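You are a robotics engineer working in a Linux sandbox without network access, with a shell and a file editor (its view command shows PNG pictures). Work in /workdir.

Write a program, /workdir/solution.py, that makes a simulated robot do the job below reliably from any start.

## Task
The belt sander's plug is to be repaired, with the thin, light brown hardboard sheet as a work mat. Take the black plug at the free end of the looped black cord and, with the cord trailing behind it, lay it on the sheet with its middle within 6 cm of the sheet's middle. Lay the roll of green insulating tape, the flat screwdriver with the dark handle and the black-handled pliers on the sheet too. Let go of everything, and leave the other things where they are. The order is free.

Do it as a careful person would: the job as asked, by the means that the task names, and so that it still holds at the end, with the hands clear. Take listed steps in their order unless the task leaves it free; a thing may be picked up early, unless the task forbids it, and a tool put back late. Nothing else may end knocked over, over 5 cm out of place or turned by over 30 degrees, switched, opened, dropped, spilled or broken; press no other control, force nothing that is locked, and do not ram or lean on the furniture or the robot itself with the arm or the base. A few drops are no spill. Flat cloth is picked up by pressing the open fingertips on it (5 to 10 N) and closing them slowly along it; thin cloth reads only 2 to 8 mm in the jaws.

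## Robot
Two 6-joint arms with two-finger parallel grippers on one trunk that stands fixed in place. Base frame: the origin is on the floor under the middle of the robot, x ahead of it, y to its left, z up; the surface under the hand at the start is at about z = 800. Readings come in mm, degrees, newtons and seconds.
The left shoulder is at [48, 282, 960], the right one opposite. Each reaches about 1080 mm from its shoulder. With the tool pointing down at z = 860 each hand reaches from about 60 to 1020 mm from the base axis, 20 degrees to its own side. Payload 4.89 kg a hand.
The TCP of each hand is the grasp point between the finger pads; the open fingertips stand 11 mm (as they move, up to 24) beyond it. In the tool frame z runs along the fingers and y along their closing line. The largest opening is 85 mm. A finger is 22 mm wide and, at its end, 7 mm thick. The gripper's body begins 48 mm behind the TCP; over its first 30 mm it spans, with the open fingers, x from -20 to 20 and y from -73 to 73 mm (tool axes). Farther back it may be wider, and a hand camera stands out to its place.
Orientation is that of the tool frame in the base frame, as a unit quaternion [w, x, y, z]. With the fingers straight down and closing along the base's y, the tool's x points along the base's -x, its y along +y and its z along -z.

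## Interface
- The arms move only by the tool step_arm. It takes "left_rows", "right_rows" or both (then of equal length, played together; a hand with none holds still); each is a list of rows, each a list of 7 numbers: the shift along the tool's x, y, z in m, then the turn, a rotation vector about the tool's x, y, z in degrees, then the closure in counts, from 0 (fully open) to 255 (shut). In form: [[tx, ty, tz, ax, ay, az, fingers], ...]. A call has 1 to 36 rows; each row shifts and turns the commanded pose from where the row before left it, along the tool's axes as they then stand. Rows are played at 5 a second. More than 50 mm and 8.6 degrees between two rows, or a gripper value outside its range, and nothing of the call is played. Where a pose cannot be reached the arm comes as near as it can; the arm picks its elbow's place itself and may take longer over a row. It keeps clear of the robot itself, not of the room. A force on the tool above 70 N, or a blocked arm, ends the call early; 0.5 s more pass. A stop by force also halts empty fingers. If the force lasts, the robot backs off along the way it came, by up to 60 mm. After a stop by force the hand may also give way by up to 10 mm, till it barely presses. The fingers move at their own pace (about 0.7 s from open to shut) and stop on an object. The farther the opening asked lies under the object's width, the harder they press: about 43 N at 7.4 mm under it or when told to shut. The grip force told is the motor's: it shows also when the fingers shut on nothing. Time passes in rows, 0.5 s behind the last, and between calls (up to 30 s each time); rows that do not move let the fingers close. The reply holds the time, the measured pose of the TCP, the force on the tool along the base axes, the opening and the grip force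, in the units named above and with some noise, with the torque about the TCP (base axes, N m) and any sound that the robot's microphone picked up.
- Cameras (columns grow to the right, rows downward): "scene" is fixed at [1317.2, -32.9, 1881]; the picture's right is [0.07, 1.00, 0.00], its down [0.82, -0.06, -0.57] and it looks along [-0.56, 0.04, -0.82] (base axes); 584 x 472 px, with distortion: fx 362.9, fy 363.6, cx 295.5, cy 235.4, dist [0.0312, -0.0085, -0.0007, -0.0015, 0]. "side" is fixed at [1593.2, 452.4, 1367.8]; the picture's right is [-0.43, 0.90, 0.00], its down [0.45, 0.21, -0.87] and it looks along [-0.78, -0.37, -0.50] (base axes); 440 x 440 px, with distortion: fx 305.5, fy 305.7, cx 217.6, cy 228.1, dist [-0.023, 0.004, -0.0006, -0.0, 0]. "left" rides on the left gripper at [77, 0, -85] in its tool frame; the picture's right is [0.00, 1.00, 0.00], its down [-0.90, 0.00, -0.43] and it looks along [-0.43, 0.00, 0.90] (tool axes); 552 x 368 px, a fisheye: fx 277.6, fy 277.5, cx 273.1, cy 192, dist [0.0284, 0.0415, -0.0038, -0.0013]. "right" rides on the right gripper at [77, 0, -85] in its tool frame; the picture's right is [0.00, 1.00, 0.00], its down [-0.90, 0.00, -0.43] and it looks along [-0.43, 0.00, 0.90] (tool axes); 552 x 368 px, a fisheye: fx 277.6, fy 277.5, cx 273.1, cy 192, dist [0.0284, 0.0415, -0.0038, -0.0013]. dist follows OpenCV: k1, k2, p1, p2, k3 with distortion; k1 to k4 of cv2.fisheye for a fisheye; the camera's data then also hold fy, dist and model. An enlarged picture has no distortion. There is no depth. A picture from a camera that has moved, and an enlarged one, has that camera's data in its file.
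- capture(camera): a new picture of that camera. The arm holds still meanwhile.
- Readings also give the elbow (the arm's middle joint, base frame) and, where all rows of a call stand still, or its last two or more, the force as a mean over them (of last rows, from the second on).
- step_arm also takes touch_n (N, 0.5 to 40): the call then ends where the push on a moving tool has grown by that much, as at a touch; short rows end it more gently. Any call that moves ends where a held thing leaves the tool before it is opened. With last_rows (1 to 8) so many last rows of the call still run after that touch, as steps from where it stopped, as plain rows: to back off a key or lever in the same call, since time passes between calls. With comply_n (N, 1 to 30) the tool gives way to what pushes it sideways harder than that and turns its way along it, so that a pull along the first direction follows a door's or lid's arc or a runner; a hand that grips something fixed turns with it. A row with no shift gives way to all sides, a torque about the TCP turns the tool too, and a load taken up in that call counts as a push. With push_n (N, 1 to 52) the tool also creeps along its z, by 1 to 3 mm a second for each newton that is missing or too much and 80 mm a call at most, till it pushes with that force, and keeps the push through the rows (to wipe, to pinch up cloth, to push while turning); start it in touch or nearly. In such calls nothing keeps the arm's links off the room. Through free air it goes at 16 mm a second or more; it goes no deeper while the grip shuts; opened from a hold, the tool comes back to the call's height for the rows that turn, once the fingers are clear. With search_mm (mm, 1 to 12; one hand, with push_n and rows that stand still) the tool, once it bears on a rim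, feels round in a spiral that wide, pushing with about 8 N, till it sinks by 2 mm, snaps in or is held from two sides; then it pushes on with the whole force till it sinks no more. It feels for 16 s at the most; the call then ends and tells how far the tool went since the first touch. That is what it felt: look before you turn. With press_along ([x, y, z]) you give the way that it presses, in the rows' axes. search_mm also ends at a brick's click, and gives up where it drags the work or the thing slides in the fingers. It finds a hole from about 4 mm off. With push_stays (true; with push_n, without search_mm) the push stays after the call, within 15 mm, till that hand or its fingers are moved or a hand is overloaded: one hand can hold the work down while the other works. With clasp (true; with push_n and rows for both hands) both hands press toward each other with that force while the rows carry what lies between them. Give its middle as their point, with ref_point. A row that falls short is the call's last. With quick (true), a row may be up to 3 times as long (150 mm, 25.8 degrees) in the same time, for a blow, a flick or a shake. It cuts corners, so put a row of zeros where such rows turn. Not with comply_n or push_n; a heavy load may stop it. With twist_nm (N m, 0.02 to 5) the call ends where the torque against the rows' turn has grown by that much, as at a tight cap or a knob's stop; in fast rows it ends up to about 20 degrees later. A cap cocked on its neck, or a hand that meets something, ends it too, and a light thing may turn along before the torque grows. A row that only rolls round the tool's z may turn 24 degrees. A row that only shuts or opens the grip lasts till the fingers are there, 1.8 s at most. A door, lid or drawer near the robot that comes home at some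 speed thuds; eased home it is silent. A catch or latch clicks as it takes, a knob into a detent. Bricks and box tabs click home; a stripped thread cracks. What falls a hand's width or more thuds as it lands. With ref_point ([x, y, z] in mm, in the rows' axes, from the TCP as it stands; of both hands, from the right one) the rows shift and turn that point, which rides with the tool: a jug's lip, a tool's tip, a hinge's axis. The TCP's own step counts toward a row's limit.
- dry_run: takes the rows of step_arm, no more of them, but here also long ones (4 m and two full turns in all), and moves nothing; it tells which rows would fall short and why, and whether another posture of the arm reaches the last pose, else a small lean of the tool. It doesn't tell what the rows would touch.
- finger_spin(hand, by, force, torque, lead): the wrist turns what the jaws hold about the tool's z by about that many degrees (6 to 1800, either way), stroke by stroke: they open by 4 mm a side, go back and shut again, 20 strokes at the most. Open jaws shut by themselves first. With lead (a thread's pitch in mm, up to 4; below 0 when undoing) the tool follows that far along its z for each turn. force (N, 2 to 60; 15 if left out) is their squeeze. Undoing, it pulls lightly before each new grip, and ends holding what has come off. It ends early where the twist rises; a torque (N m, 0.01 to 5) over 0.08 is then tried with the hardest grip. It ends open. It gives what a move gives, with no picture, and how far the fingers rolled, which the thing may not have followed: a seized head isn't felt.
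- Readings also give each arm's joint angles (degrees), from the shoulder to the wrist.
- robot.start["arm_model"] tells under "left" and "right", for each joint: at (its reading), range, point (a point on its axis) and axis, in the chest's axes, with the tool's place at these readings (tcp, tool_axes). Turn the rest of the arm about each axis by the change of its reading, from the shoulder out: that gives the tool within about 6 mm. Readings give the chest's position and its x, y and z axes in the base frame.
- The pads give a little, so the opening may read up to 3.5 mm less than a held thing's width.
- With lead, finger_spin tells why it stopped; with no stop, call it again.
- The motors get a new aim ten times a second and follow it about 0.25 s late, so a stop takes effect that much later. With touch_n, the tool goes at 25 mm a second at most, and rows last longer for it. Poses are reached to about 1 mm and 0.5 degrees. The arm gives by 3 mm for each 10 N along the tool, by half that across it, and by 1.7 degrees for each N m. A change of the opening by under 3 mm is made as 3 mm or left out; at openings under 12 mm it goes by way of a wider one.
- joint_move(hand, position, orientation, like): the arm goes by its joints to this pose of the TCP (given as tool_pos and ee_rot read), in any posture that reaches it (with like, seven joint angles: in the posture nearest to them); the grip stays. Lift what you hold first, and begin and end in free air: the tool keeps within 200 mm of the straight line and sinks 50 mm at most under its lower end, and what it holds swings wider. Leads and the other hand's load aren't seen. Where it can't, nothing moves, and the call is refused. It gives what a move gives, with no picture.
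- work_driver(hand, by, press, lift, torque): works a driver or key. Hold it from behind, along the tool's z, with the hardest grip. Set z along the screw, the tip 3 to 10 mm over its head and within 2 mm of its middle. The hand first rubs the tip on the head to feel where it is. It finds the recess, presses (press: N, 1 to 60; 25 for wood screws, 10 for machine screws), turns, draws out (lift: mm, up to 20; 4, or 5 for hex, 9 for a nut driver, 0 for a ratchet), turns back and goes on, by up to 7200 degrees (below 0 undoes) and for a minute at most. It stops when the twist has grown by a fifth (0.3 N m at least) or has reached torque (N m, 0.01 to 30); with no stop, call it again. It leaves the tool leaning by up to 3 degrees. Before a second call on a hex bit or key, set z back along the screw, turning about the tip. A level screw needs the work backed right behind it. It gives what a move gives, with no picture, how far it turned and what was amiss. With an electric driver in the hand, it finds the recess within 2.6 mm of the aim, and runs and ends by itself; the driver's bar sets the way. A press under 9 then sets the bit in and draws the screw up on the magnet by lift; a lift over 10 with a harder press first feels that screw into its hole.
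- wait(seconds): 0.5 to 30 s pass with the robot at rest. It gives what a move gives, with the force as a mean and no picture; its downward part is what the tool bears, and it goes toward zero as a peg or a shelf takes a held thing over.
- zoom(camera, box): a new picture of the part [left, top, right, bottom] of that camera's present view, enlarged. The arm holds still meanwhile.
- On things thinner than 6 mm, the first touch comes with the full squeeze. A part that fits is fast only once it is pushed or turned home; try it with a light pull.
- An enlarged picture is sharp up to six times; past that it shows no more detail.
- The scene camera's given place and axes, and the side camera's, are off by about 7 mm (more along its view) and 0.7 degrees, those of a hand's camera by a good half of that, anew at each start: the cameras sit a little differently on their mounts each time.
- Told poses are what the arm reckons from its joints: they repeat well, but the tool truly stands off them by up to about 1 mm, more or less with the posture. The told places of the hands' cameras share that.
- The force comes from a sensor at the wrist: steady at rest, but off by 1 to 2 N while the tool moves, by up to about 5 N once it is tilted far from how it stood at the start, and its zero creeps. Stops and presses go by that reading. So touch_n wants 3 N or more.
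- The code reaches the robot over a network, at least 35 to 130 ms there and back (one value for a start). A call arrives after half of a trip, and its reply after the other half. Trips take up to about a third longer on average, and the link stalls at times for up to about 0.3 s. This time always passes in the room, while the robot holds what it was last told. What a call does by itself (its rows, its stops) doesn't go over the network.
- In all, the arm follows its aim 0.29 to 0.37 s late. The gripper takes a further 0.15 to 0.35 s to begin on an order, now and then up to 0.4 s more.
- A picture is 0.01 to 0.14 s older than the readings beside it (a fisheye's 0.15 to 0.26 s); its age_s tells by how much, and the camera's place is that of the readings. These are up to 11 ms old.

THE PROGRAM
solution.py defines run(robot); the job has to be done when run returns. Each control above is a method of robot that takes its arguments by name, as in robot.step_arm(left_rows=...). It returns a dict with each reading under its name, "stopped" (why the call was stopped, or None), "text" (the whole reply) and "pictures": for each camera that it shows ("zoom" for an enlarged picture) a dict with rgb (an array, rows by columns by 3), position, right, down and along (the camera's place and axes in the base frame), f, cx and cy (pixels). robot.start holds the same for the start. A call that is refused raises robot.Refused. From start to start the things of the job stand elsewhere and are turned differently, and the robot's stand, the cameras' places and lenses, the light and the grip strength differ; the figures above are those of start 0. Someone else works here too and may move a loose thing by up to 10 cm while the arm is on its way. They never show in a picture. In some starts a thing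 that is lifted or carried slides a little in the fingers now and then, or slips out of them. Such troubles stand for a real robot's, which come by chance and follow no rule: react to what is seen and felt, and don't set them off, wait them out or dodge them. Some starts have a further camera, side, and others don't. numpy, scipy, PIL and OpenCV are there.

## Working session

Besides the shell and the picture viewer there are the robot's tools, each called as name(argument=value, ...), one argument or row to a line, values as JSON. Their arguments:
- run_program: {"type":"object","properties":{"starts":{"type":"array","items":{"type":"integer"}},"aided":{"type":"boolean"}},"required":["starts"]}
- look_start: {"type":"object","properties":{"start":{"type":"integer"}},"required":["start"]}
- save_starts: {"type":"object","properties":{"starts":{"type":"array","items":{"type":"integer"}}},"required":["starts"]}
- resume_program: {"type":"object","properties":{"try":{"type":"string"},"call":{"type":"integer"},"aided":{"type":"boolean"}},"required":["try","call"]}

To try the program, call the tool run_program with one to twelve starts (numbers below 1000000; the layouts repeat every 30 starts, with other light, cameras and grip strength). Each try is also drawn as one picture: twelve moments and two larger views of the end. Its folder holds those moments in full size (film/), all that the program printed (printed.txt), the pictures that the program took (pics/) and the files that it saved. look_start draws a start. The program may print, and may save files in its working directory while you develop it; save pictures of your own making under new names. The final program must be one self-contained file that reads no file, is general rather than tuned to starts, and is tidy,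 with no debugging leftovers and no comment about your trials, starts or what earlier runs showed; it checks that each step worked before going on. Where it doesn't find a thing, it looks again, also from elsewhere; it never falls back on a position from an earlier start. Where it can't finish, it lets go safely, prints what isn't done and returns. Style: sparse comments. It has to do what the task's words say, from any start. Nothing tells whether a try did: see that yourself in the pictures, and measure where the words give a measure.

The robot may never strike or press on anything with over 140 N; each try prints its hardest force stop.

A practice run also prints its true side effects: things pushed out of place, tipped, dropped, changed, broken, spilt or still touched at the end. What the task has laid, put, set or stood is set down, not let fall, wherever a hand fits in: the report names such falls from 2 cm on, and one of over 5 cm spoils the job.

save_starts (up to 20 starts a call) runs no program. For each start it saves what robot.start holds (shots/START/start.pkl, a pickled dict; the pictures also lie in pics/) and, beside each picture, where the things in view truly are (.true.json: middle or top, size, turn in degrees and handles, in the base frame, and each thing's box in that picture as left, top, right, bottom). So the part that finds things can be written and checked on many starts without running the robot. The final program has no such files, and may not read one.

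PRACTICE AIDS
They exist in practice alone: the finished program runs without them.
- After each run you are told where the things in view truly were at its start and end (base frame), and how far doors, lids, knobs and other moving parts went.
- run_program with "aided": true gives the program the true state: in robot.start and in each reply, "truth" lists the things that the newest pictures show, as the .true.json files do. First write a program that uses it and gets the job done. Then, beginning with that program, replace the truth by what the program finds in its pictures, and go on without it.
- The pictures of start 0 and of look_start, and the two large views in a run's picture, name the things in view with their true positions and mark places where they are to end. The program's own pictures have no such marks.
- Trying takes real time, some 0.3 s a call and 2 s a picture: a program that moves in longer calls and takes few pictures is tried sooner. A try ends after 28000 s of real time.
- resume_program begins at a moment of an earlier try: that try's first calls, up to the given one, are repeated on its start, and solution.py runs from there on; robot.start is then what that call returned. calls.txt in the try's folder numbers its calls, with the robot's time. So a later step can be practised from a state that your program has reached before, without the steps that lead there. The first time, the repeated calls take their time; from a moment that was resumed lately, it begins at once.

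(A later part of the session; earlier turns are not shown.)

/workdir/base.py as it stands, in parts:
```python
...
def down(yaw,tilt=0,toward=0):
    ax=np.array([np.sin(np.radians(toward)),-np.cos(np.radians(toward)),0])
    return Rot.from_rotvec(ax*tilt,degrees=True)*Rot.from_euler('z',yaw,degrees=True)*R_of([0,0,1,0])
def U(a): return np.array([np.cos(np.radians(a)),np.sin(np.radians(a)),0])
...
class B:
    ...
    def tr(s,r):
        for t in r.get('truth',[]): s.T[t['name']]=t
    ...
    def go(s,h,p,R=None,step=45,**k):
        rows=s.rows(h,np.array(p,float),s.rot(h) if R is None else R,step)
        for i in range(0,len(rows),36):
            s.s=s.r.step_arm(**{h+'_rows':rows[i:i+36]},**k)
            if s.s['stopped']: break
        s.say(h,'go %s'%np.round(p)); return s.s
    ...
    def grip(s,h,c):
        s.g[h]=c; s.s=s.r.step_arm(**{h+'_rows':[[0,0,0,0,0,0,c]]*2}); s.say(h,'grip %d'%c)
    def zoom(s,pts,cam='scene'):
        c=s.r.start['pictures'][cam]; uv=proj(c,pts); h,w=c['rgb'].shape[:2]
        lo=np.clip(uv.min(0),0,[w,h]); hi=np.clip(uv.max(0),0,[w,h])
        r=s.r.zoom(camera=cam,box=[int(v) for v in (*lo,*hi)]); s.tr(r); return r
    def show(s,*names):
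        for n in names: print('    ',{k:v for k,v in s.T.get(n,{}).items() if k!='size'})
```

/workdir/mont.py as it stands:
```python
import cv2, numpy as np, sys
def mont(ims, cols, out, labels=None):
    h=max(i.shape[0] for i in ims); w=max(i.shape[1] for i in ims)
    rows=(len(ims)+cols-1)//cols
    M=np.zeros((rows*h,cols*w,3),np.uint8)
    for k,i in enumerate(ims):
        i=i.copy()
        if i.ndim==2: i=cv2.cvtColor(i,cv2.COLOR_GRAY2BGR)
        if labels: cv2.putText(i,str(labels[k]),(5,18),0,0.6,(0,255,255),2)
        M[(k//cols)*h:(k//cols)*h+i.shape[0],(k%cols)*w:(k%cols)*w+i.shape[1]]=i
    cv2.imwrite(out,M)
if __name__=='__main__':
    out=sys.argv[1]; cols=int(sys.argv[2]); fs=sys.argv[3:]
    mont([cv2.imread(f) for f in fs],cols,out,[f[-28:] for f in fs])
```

View /workdir/my/a.png

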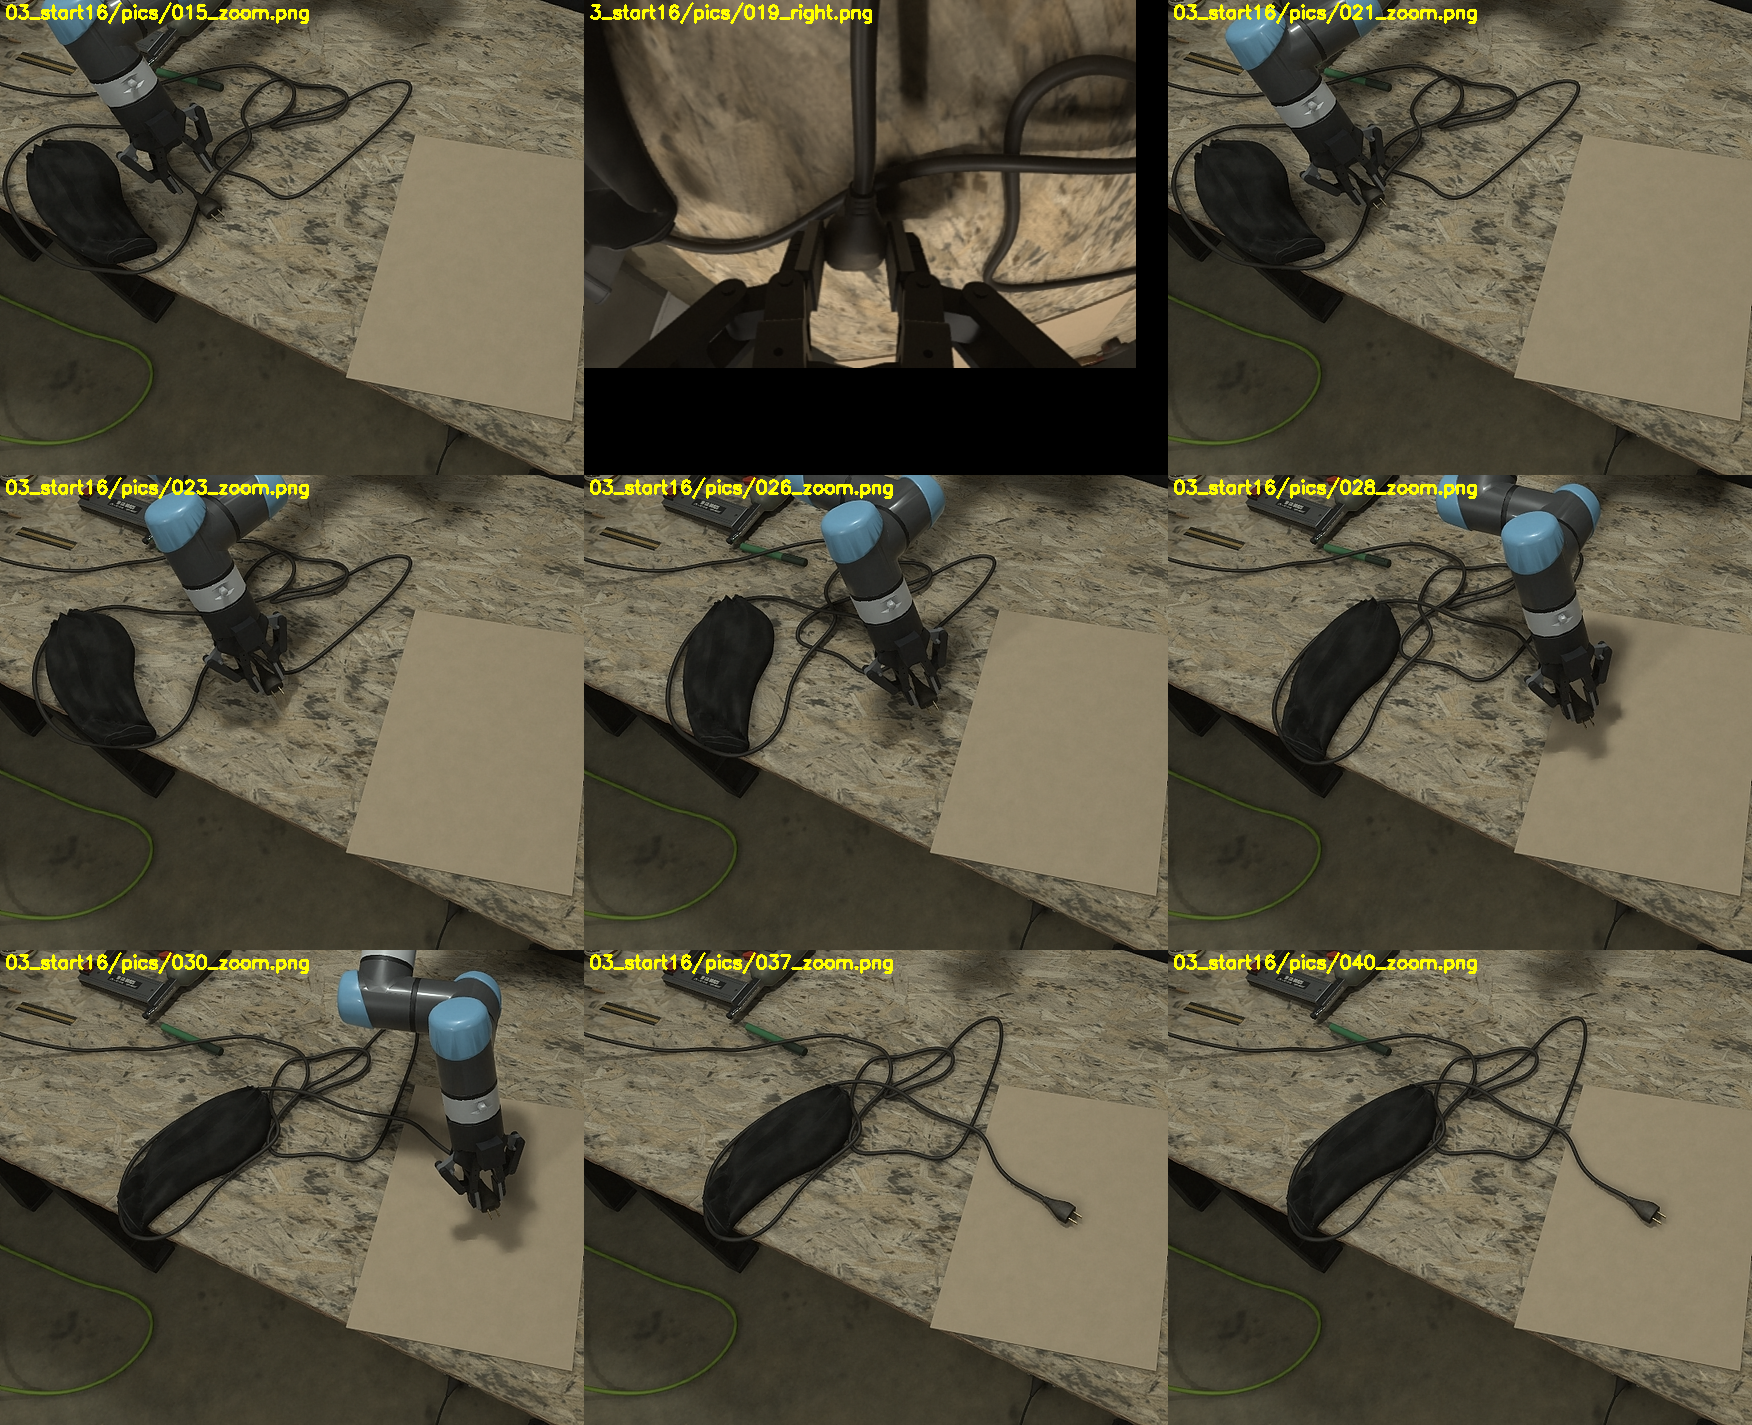

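```bash
cd /workdir; cat >> base.py <<'E'
def stretch(h,p,R):
    sg=1 if h=='left' else -1
    z=R.apply([0,0,1]); w=np.asarray(p)-242*z-[60,420*sg,960]
    pan=np.arctan2(w[1],w[0])+sg*np.arcsin(127/np.hypot(*w[:2]))
    n=np.array([-np.sin(pan),np.cos(pan),0]); a=np.cross(z,n); a/=np.linalg.norm(a)
    return np.linalg.norm(w-100*a+sg*127*n)
def lean(h,p,R,lim=800):
    sg=1 if h=='left' else -1
    d=np.array([p[0]-60,p[1]-420*sg,0]); d/=np.linalg.norm(d)
    for t in range(0,80):
        Rt=Rot.from_rotvec(np.array([d[1],-d[0],0])*t,degrees=True)*R
        if stretch(h,p,Rt)<lim: break
    print('lean',t); return Rt
E
cat base.py > solution.py; cat >> solution.py <<'E'
def run(robot):
    b=B(robot); h='right'
    P=np.array(b.T['belt sander plug']['centre']); S=np.array(b.T['hardboard panel']['centre'])
    a=b.T['belt sander plug']['yaw']+90
    def look():
        b.zoom([P+[-300,-420,0],P+[220,-420,0],P+[220,550,0],P+[-300,550,0],P+[0,0,400]]); b.show('belt sander plug','black dust bag')
    b.g[h]=110
    R=down(a,20,a)
    g=P+12*U(a); g[2]=809; g=g-23*R.apply([0,0,1])
    b.go('left',[450,550,1100],down(0))
    b.go(h,g+[0,0,80],R)
    b.go(h,g,R,touch_n=6)
    b.grip(h,255)
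    b.go(h,g+[0,0,40],R,step=10)
    R2=down(50,20,50)
    e=S+12*U(50); e[2]=812; e=e-23*R2.apply([0,0,1])
    path={804:[(0,-100,200),(20,-200,400),(20,-100,520),(20,100,520),(0,300,350)],
          783:[(0,-100,150),(30,-220,300),(50,-100,350),(50,100,350),(30,300,250)],
          800:[(0,-100,100),(60,-220,180),(80,-100,200),(80,100,200),(30,300,150)]}[int(S[0])]
    for d in path:
        p=g+d; b.go(h,p,lean(h,p,R),step=25); look()
    b.go(h,e+[0,0,30],R2,step=25)
    b.go(h,e-[0,0,6],R2,touch_n=4)
    b.grip(h,110)
    b.go(h,e+[-30,-20,100],R2,step=20)
    b.go(h,[450,-400,1100],down(0)); look()
E
```

```text
(no output)
```

run_program(
  starts=[16,14,15],
  aided=true,
)

```text
start 16: the program ran to its end; ended at 38 s after 21 calls; force stops 0; side effects: none; picture: runs/004_start16/film.png
truly, at the start (base frame, mm): belt sander plug middle [907.0, -457.0, 812.0], turned -18.0 degrees; hardboard panel middle [804.0, -6.0, 802.0], turned 14.0 degrees; insulating tape middle [734.0, 296.0, 809.0], turned -147.0 degrees; flat screwdriver middle [425.0, 313.0, 813.0], turned 101.0 degrees; pliers middle [966.0, 379.0, 808.0], turned 119.0 degrees; short mitred rail middle [584.0, 519.0, 819.0], turned -172.0 degrees; short mitred rail middle [580.0, 523.0, 806.0], turned -172.0 degrees
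truly, at the end (base frame, mm): belt sander plug middle [812.0, -21.0, 816.0], turned -14.0 degrees; hardboard panel middle [804.0, -6.0, 802.0], turned 14.0 degrees; insulating tape middle [734.0, 296.0, 809.0], turned -147.0 degrees; flat screwdriver middle [425.0, 313.0, 813.0], turned 101.0 degrees; pliers middle [966.0, 379.0, 808.0], turned 119.0 degrees; short mitred rail middle [584.0, 519.0, 819.0], turned -172.0 degrees; short mitred rail middle [580.0, 523.0, 806.0], turned -172.0 degrees; knotty offcut middle [310.0, -500.0, 806.0], turned 90.0 degrees; claw hammer middle [276.0, 613.0, 813.0], turned 90.0 degrees; sheet sander switch middle [719.0, 763.0, 969.0], slid to 0.0 (shut 0.0, open 10.0); front paper clamp middle [669.0, 660.0, 819.0], turned to -0.0 degrees (shut 0.0, open 70.0); sheet sander middle [725.0, 770.0, 883.0], turned -128.0 degrees; belt sander cord middle [754.0, -449.0, 814.0]; marker cap middle [691.0, -608.0, 809.0], turned -4.0 degrees; pencil middle [761.0, 491.0, 804.0], turned 103.0 degrees
truly, parts that move: sheet sander switch slides from 0 (shut) to 10 (open) mm: 0 at the start, 0 to 0 on the way, 0 at the end; front paper clamp turns from 0 (shut) to 70 (open) degrees: -0 at the start, -0 to -0 on the way, -0 at the end; safety tip slides from 0 (shut) to 5 (open) mm: -0 at the start, -0 to -0 on the way, -0 at the end
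g', 'centre': [936.0, -659.0, 1213.0], 'yaw': -24.0, 'tilt': 95, 'foot_top_z': [1192.0, 1233.0]}
     {'name': 'black dust bag', 'centre': [984.0, -642.0, 819.0], 'corners': [[893.0, -707.0, 810.0], [963.0, -781.0, 808.0], [1063.0, -541.0, 807.0], [1006.0, -479.0, 815.0]], 'top_z': 852.0}
lean 42
go [ 928. -553. 1351.] t 19.9 pos [928.9, -552.0, 1349.7] F [0.7, -0.2, -1.1] gap 30.4 51.1 None {}
     {'name': 'belt sander plug', 'centre': [941.0, -558.0, 1333.0], 'yaw': -27.0, 'tilt': 100, 'foot_top_z': [1310.0, 1356.0]}
     {'name': 'black dust bag', 'centre': [984.0, -642.0, 819.0], 'corners': [[893.0, -707.0, 810.0], [963.0, -781.0, 808.0], [1063.0, -541.0, 807.0], [1006.0, -479.0, 815.0]], 'top_z': 852.0}
lean 36
go [ 928. -353. 1351.] t 22.3 pos [928.5, -353.0, 1350.2] F [1.2, -0.2, -0.2] gap 30.4 50.8 None {}
     {'name': 'belt sander plug', 'centre': [940.0, -355.0, 1331.0], 'yaw': -30.0, 'tilt': 110, 'foot_top_z': [1305.0, 1357.0]}
     {'name': 'black dust bag', 'centre': [984.0, -642.0, 819.0], 'corners': [[893.0, -707.0, 810.0], [963.0, -781.0, 808.0], [1063.0, -541.0, 807.0], [1006.0, -479.0, 815.0]], 'top_z': 852.0}
lean 13
go [ 908. -153. 1181.] t 25.3 pos [909.1, -152.8, 1181.1] F [0.6, -0.3, 0.6] gap 30.4 50.6 None {}
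     {'name': 'belt sander plug', 'centre': [912.0, -154.0, 1157.0], 'yaw': -25.0, 'tilt': 109, 'foot_top_z': [1134.0, 1180.0]}
     {'name': 'black dust bag', 'centre': [984.0, -642.0, 819.0], 'corners': [[893.0, -707.0, 810.0], [963.0, -781.0, 808.0], [1063.0, -541.0, 807.0], [1006.0, -479.0, 815.0]], 'top_z': 852.0}
go [807.  -3. 864.] t 29.2 pos [805.5, -3.4, 863.6] F [0.9, -0.6, 0.8] gap 30.4 50.4 None {}
go [807.  -3. 828.] t 31.3 pos [807.3, -3.1, 837.5] F [0.9, 0.1, 1.7] gap 30.4 51.3 stopped in row 1 (right hand): the force on the tool changed by as much as was asked; the commanded pose now lies on the row's line, as far along as the tool got {}
grip 110 t 32.9 pos [807.3, -3.1, 837.5] F [0.4, 0.1, 1.4] gap 48.7 0.1 None {}
go [777. -23. 934.] t 34.8 pos [775.6, -23.4, 933.3] F [1.1, 0.4, 0.3] gap 48.7 0.0 None {}
go [ 450 -400 1100] t 38.2 pos [450.8, -400.3, 1098.9] F [0.4, 0.3, 0.0] gap 48.7 0.1 None {}
     {'name': 'belt sander plug', 'centre': [812.0, -21.0, 816.0], 'yaw': -14.0, 'tilt': 88, 'foot_top_z': [802.0, 830.0]}
     {'name': 'black dust bag', 'centre': [984.0, -642.0, 819.0], 'corners': [[893.0, -707.0, 810.0], [963.0, -781.0, 808.0], [1063.0, -541.0, 807.0], [1006.0, -479.0, 815.0]], 'top_z': 852.0}

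start 14: the program ran to its end; ended at 37 s after 21 calls; force stops 0; side effects: none; picture: runs/004_start14/film.png
truly, at the start (base frame, mm): belt sander plug middle [907.0, -507.0, 812.0], turned -18.0 degrees; hardboard panel middle [783.0, -1.0, 802.0], turned 20.0 degrees; insulating tape middle [601.0, 303.0, 809.0], turned -19.0 degrees; flat screwdriver middle [379.0, 214.0, 813.0], turned 82.0 degrees; pliers middle [936.0, 469.0, 808.0], turned 165.0 degrees; short mitred rail middle [584.0, 469.0, 819.0], turned -172.0 degrees; short mitred rail middle [580.0, 473.0, 806.0], turned -172.0 degrees; pencil middle [761.0, 441.0, 804.0], turned 103.0 degrees; front paper clamp middle [669.0, 610.0, 819.0], turned to -0.0 degrees (shut 0.0, open 70.0); sheet sander switch middle [719.0, 713.0, 969.0], slid to 0.0 (shut 0.0, open 10.0)
truly, at the end (base frame, mm): belt sander plug middle [788.0, -20.0, 816.0], turned -11.0 degrees; hardboard panel middle [783.0, -1.0, 802.0], turned 20.0 degrees; insulating tape middle [601.0, 303.0, 809.0], turned -19.0 degrees; flat screwdriver middle [379.0, 214.0, 813.0], turned 82.0 degrees; pliers middle [936.0, 469.0, 808.0], turned 165.0 degrees; short mitred rail middle [584.0, 469.0, 819.0], turned -172.0 degrees; short mitred rail middle [580.0, 473.0, 806.0], turned -172.0 degrees; sheet sander switch middle [719.0, 713.0, 969.0], slid to 0.0 (shut 0.0, open 10.0); claw hammer middle [276.0, 563.0, 813.0], turned 90.0 degrees; front paper clamp middle [669.0, 610.0, 819.0], turned to -0.0 degrees (shut 0.0, open 70.0); knotty offcut middle [310.0, -550.0, 806.0], turned 90.0 degrees; sheet sander middle [725.0, 720.0, 883.0], turned -128.0 degrees; belt sander cord middle [748.0, -483.0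, 813.0]; pencil middle [761.0, 441.0, 804.0], turned 103.0 degrees
truly, parts that move: front paper clamp turns from 0 (shut) to 70 (open) degrees: -0 at the start, -0 to -0 on the way, -0 at the end; sheet sander switch slides from 0 (shut) to 10 (open) mm: 0 at the start, 0 to 0 on the way, 0 at the end; safety tip slides from 0 (shut) to 5 (open) mm: -0 at the start, -0 to -0 on the way, -0 at the end
lug', 'centre': [946.0, -731.0, 1112.0], 'yaw': -21.0, 'tilt': 87, 'foot_top_z': [1093.0, 1132.0]}
     {'name': 'black dust bag', 'centre': [984.0, -692.0, 819.0], 'corners': [[893.0, -757.0, 810.0], [963.0, -831.0, 808.0], [1063.0, -591.0, 808.0], [1006.0, -529.0, 815.0]], 'top_z': 852.0}
lean 28
go [ 958. -603. 1181.] t 19.2 pos [958.3, -602.0, 1179.1] F [0.8, -1.3, 0.5] gap 30.5 50.9 None {}
     {'name': 'belt sander plug', 'centre': [966.0, -608.0, 1161.0], 'yaw': -22.0, 'tilt': 90, 'foot_top_z': [1143.0, 1179.0]}
     {'name': 'black dust bag', 'centre': [984.0, -692.0, 819.0], 'corners': [[893.0, -757.0, 810.0], [963.0, -831.0, 808.0], [1063.0, -591.0, 807.0], [1006.0, -529.0, 815.0]], 'top_z': 852.0}
lean 20
go [ 958. -403. 1181.] t 21.7 pos [958.7, -404.0, 1181.1] F [0.1, -1.4, 0.8] gap 30.5 50.5 None {}
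     {'name': 'belt sander plug', 'centre': [964.0, -408.0, 1162.0], 'yaw': -23.0, 'tilt': 93, 'foot_top_z': [1144.0, 1180.0]}
     {'name': 'black dust bag', 'centre': [984.0, -692.0, 819.0], 'corners': [[893.0, -757.0, 810.0], [963.0, -831.0, 808.0], [1063.0, -591.0, 807.0], [1006.0, -529.0, 815.0]], 'top_z': 852.0}
lean 7
go [ 938. -203. 1081.] t 24.7 pos [937.7, -202.6, 1080.6] F [0.1, -1.4, -0.2] gap 30.5 50.9 None {}
     {'name': 'belt sander plug', 'centre': [938.0, -206.0, 1060.0], 'yaw': -21.0, 'tilt': 90, 'foot_top_z': [1046.0, 1075.0]}
     {'name': 'black dust bag', 'centre': [984.0, -692.0, 819.0], 'corners': [[893.0, -757.0, 810.0], [963.0, -831.0, 808.0], [1063.0, -591.0, 807.0], [1006.0, -529.0, 815.0]], 'top_z': 852.0}
go [786.   2. 864.] t 28.5 pos [785.4, 1.7, 863.9] F [0.4, -1.3, -0.1] gap 30.5 50.8 None {}
go [786.   2. 828.] t 30.5 pos [786.0, 2.1, 840.0] F [0.6, -1.0, 1.7] gap 29.5 50.7 stopped in row 1 (right hand): the force on the tool changed by as much as was asked; the commanded pose now lies on the row's line, as far along as the tool got {}
grip 110 t 32.1 pos [786.0, 2.2, 840.0] F [0.6, -0.6, 0.9] gap 48.5 0.0 None {}
go [756. -18. 934.] t 34.1 pos [755.2, -17.8, 933.6] F [0.4, -0.6, 0.7] gap 48.5 0.1 None {}
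go [ 450 -400 1100] t 37.2 pos [449.5, -399.8, 1100.2] F [-0.2, 0.0, -0.1] gap 48.5 0.1 None {}
     {'name': 'belt sander plug', 'centre': [788.0, -20.0, 816.0], 'yaw': -11.0, 'tilt': 89, 'foot_top_z': [802.0, 829.0]}
     {'name': 'black dust bag', 'centre': [984.0, -692.0, 819.0], 'corners': [[893.0, -757.0, 810.0], [963.0, -831.0, 808.0], [1063.0, -591.0, 807.0], [1006.0, -529.0, 815.0]], 'top_z': 852.0}

start 15: the program ran to its end; ended at 36 s after 21 calls; force stops 0; side effects: none; picture: runs/004_start15/film.png
truly, at the start (base frame, mm): belt sander plug middle [957.0, -407.0, 812.0], turned -18.0 degrees; hardboard panel middle [800.0, 8.0, 802.0], turned -6.0 degrees; insulating tape middle [704.0, 384.0, 809.0], turned 30.0 degrees; flat screwdriver middle [360.0, -206.0, 813.0], turned -153.0 degrees; pliers middle [997.0, 385.0, 808.0], turned 98.0 degrees; short mitred rail middle [634.0, 569.0, 819.0], turned -172.0 degrees; short mitred rail middle [630.0, 573.0, 806.0], turned -172.0 degrees; pencil middle [811.0, 541.0, 804.0], turned 103.0 degrees
truly, at the end (base frame, mm): belt sander plug middle [808.0, -5.0, 816.0], turned -6.0 degrees; hardboard panel middle [800.0, 8.0, 802.0], turned -6.0 degrees; insulating tape middle [704.0, 384.0, 809.0], turned 30.0 degrees; flat screwdriver middle [360.0, -206.0, 813.0], turned -153.0 degrees; pliers middle [997.0, 385.0, 808.0], turned 98.0 degrees; knotty offcut middle [360.0, -450.0, 806.0], turned 90.0 degrees; short mitred rail middle [634.0, 569.0, 819.0], turned -172.0 degrees; short mitred rail middle [630.0, 573.0, 806.0], turned -172.0 degrees; claw hammer middle [326.0, 663.0, 813.0], turned 90.0 degrees; front paper clamp middle [719.0, 710.0, 819.0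], turned to -0.0 degrees (shut 0.0, open 70.0); sheet sander switch middle [769.0, 813.0, 969.0], slid to 0.0 (shut 0.0, open 10.0); marker cap middle [741.0, -558.0, 809.0], turned -5.0 degrees
truly, parts that move: front paper clamp turns from 0 (shut) to 70 (open) degrees: -0 at the start, -0 to -0 on the way, -0 at the end; sheet sander switch slides from 0 (shut) to 10 (open) mm: 0 at the start, 0 to 0 on the way, 0 at the end; safety tip slides from 0 (shut) to 5 (open) mm: -0 at the start, -0 to -0 on the way, -0 at the end; nailer magazine slides from 0 (shut) to 140 (open) mm: 0 at the start, 0 to 0 on the way, 0 at the end; belt sander trigger slides from 0 (shut) to 6 (open) mm: -0 at the start, -0 to -0 on the way, -0 at the end
'centre': [1025.0, -629.0, 992.0], 'yaw': -22.0, 'tilt': 90, 'foot_top_z': [974.0, 1010.0]}
     {'name': 'black dust bag', 'centre': [1034.0, -592.0, 819.0], 'corners': [[948.0, -676.0, 810.0], [1012.0, -731.0, 808.0], [1113.0, -492.0, 807.0], [1056.0, -429.0, 815.0]], 'top_z': 852.0}
lean 27
go [1038. -503. 1031.] t 18.3 pos [1039.4, -503.3, 1030.0] F [1.4, -0.8, -0.3] gap 30.4 40.7 None {}
     {'name': 'belt sander plug', 'centre': [1046.0, -508.0, 1012.0], 'yaw': -23.0, 'tilt': 93, 'foot_top_z': [992.0, 1031.0]}
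     {'name': 'black dust bag', 'centre': [1034.0, -592.0, 819.0], 'corners': [[948.0, -676.0, 810.0], [1012.0, -731.0, 808.0], [1113.0, -492.0, 807.0], [1056.0, -429.0, 815.0]], 'top_z': 852.0}
lean 24
go [1038. -303. 1031.] t 20.9 pos [1037.1, -302.2, 1030.5] F [0.8, -1.1, 0.1] gap 30.4 41.0 None {}
     {'name': 'belt sander plug', 'centre': [1043.0, -305.0, 1011.0], 'yaw': -23.0, 'tilt': 97, 'foot_top_z': [991.0, 1031.0]}
     {'name': 'black dust bag', 'centre': [1027.0, -565.0, 819.0], 'corners': [[927.0, -631.0, 810.0], [979.0, -698.0, 810.0], [1123.0, -481.0, 808.0], [1076.0, -410.0, 814.0]], 'top_z': 852.0}
lean 15
go [ 988. -103.  981.] t 23.6 pos [987.6, -103.9, 980.5] F [0.7, -1.2, 0.2] gap 30.4 41.3 None {}
     {'name': 'belt sander plug', 'centre': [991.0, -106.0, 960.0], 'yaw': -22.0, 'tilt': 95, 'foot_top_z': [943.0, 978.0]}
     {'name': 'black dust bag', 'centre': [1027.0, -565.0, 819.0], 'corners': [[927.0, -631.0, 810.0], [979.0, -698.0, 810.0], [1123.0, -481.0, 808.0], [1076.0, -410.0, 814.0]], 'top_z': 852.0}
go [803.  11. 864.] t 26.5 pos [803.8, 10.7, 863.0] F [0.7, -0.9, -0.5] gap 30.4 40.4 None {}
go [803.  11. 828.] t 28.6 pos [802.8, 11.4, 836.5] F [0.4, -0.7, 1.2] gap 30.4 41.0 stopped in row 1 (right hand): the force on the tool changed by as much as was asked; the commanded pose now lies on the row's line, as far along as the tool got {}
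grip 110 t 30.3 pos [802.8, 11.4, 836.5] F [0.3, -1.0, 0.4] gap 48.0 0.1 None {}
go [773.  -9. 934.] t 32.3 pos [773.0, -8.8, 933.9] F [0.1, -0.6, 0.6] gap 48.0 0.0 None {}
go [ 450 -400 1100] t 35.4 pos [447.6, -398.5, 1099.6] F [-0.6, -0.4, -0.6] gap 48.0 0.1 None {}
     {'name': 'belt sander plug', 'centre': [808.0, -5.0, 816.0], 'yaw': -6.0, 'tilt': 89, 'foot_top_z': [802.0, 830.0]}
     {'name': 'black dust bag', 'centre': [1027.0, -565.0, 819.0], 'corners': [[927.0, -631.0, 810.0], [979.0, -698.0, 810.0], [1123.0, -481.0, 808.0], [1076.0, -410.0, 814.0]], 'top_z': 852.0}
```

```bash
cd /workdir; python3 - <<'E'
from mont import *
import glob
ims=[]
for s in (16,14,15):
    fs=sorted(glob.glob(f'runs/004_start{s}/pics/*zoom.png'))
    ims+=[cv2.imread(fs[i]) for i in (2,3,5)]
mont(ims,3,'my/a.png')
E
```

```text
(no output)
```

View /workdir/my/a.png

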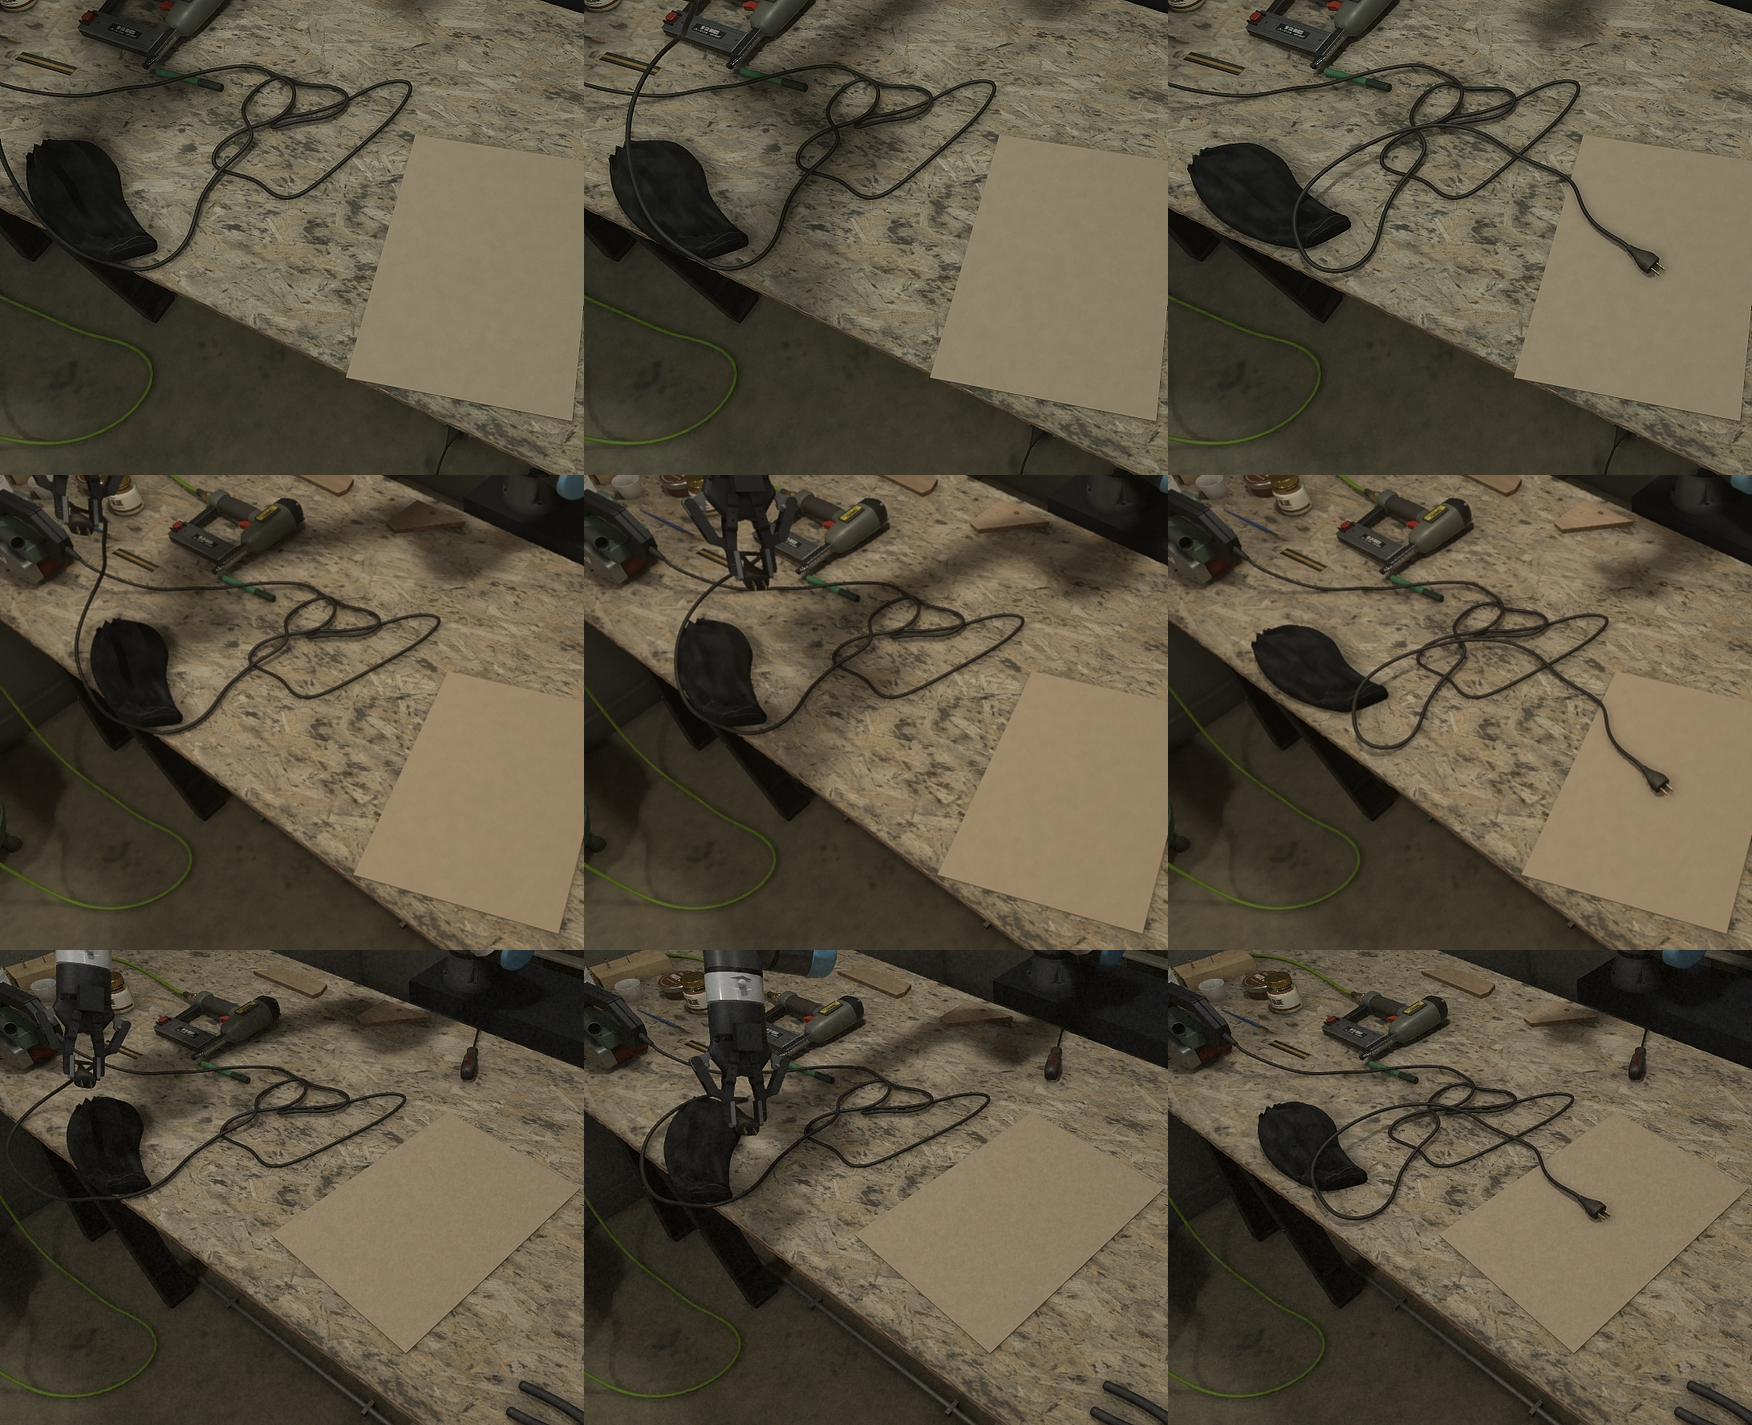

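```bash
cd /workdir; cat >> base.py <<'E'
def clip(h,p,lim=1050):
    o=np.array([60,420 if h=='left' else -420,960.]); d=p-o
    r=np.sqrt(lim**2-d[2]**2); k=min(1,r/np.hypot(*d[:2])); d[:2]*=k
    return o+d
E
cat base.py > solution.py; cat >> solution.py <<'E'
def run(robot):
    b=B(robot); h='right'
    P=np.array(b.T['belt sander plug']['centre']); S=np.array(b.T['hardboard panel']['centre'])
    a=b.T['belt sander plug']['yaw']+90
    def look():
        b.zoom([P+[-300,-420,0],P+[220,-420,0],P+[220,550,0],P+[-300,550,0],P+[0,0,400]])
    def bag(n):
        b.go(h,[820,P[1]-100,1080],down(0)); b.T.pop('black dust bag',0); r=robot.capture(camera=h); b.tr(r); b.show('black dust bag','marker pen')
        pickle.dump((P,r['pictures'][h]),open(n+'.pkl','wb'))
    b.go('left',[450,550,1100],down(0))
    bag('b0')
    b.g[h]=110
    R=down(a,20,a)
    g=P+12*U(a); g[2]=809; g=g-23*R.apply([0,0,1])
    b.go(h,g+[0,0,80],R)
    b.go(h,g,R,touch_n=6)
    b.grip(h,255)
    b.go(h,g+[0,0,40],R,step=10)
    R2=down(70,20,70)
    e=S+12*U(70); e[2]=812; R2=lean(h,e,R2); e=e-23*R2.apply([0,0,1])
    path={804:[(0,-100,200),(40,-180,420),(60,-50,580),(80,200,580),(80,450,500),(30,520,300)],
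          841:[(0,-100,200),(40,-180,420),(60,-50,580),(80,200,580),(80,450,500),(30,520,300)],
          738:[(0,-100,200),(40,-180,420),(60,-50,680),(80,200,720),(60,400,620),(30,520,300)],
          783:[(0,-100,200),(60,-180,350),(110,-50,420),(110,200,420),(100,500,400),(30,550,200)]}[int(S[0])]
    for d in path:
        p=clip(h,g+d); b.go(h,p,lean(h,p,R),step=25)
        if d[1]>-60: look()
    b.go(h,e+[0,0,30],R2,step=25)
    b.go(h,e-[0,0,6],R2,touch_n=4)
    b.grip(h,110)
    b.go(h,e+[-30,-20,100],R2,step=20); b.g[h]=0
    b.go(h,[450,-400,1100],down(0)); look()
    bag('b1')
E
cat > geo.py <<'E'
import numpy as np, cv2, json
def project(c,P):
    d=np.asarray(P,float)-c['position']
    x,y,z=d@c['right'],d@c['down'],d@c['along']
    k=c.get('dist')
    if c.get('model')=='fisheye':
        r=np.hypot(x,y)+1e-9; t=np.arctan2(r,z)
        s=t*(1+k[0]*t**2+k[1]*t**4+k[2]*t**6+k[3]*t**8)/r; u,v=x*s,y*s
    else:
        z=np.maximum(z,1); u,v=x/z,y/z
        if k is not None:
            r=np.minimum(u*u+v*v,3); s=1+k[0]*r+k[1]*r*r+k[4]*r**3
            u,v=u*s+2*k[2]*u*v+k[3]*(r+2*u*u),v*s+k[2]*(r+2*v*v)+2*k[3]*u*v
    return np.stack([c['cx']+c['f']*u,c['cy']+c.get('fy',c['f'])*v],-1)
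def ortho(c,x0,x1,y0,y1,z,res=1):
    X,Y=np.meshgrid(np.arange(x0,x1,res),np.arange(y0,y1,res),indexing='ij')
    uv=project(c,np.stack([X,Y,np.full(X.shape,z)],-1)).astype(np.float32)
    return cv2.remap(np.ascontiguousarray(c['rgb'][...,::-1]),uv[...,0],uv[...,1],cv2.INTER_LINEAR)
def load(png):
    c={k:(np.array(v) if isinstance(v,list) else v) for k,v in json.load(open(png[:-4]+'.json')).items()}
    c['rgb']=cv2.imread(png)[...,::-1].copy(); return c
E
cat > bagm.py <<'E'
import sys,pickle,glob
from geo import *; from mont import mont
ims=[];L=[]
for d in sys.argv[1:]:
    o=[];res=[]
    for n in ('b0','b1'):
        P,c=pickle.load(open(glob.glob(f'{d}/**/{n}.pkl',recursive=True)[0],'rb'))
        o.append(ortho(c,P[0]-300,P[0]+220,P[1]-400,P[1]+400,815,1.3))
    g=[cv2.cvtColor(i,cv2.COLOR_BGR2GRAY) for i in o]
    ims.append(np.dstack([g[0],g[0],g[1]])); L.append(d)
    print(d); print(''.join(l for l in open(d+'/printed.txt') if 'dust bag' in l or 'marker pen' in l))
mont(ims,2,'my/b.png',L)
E
```

```text
(no output)
```

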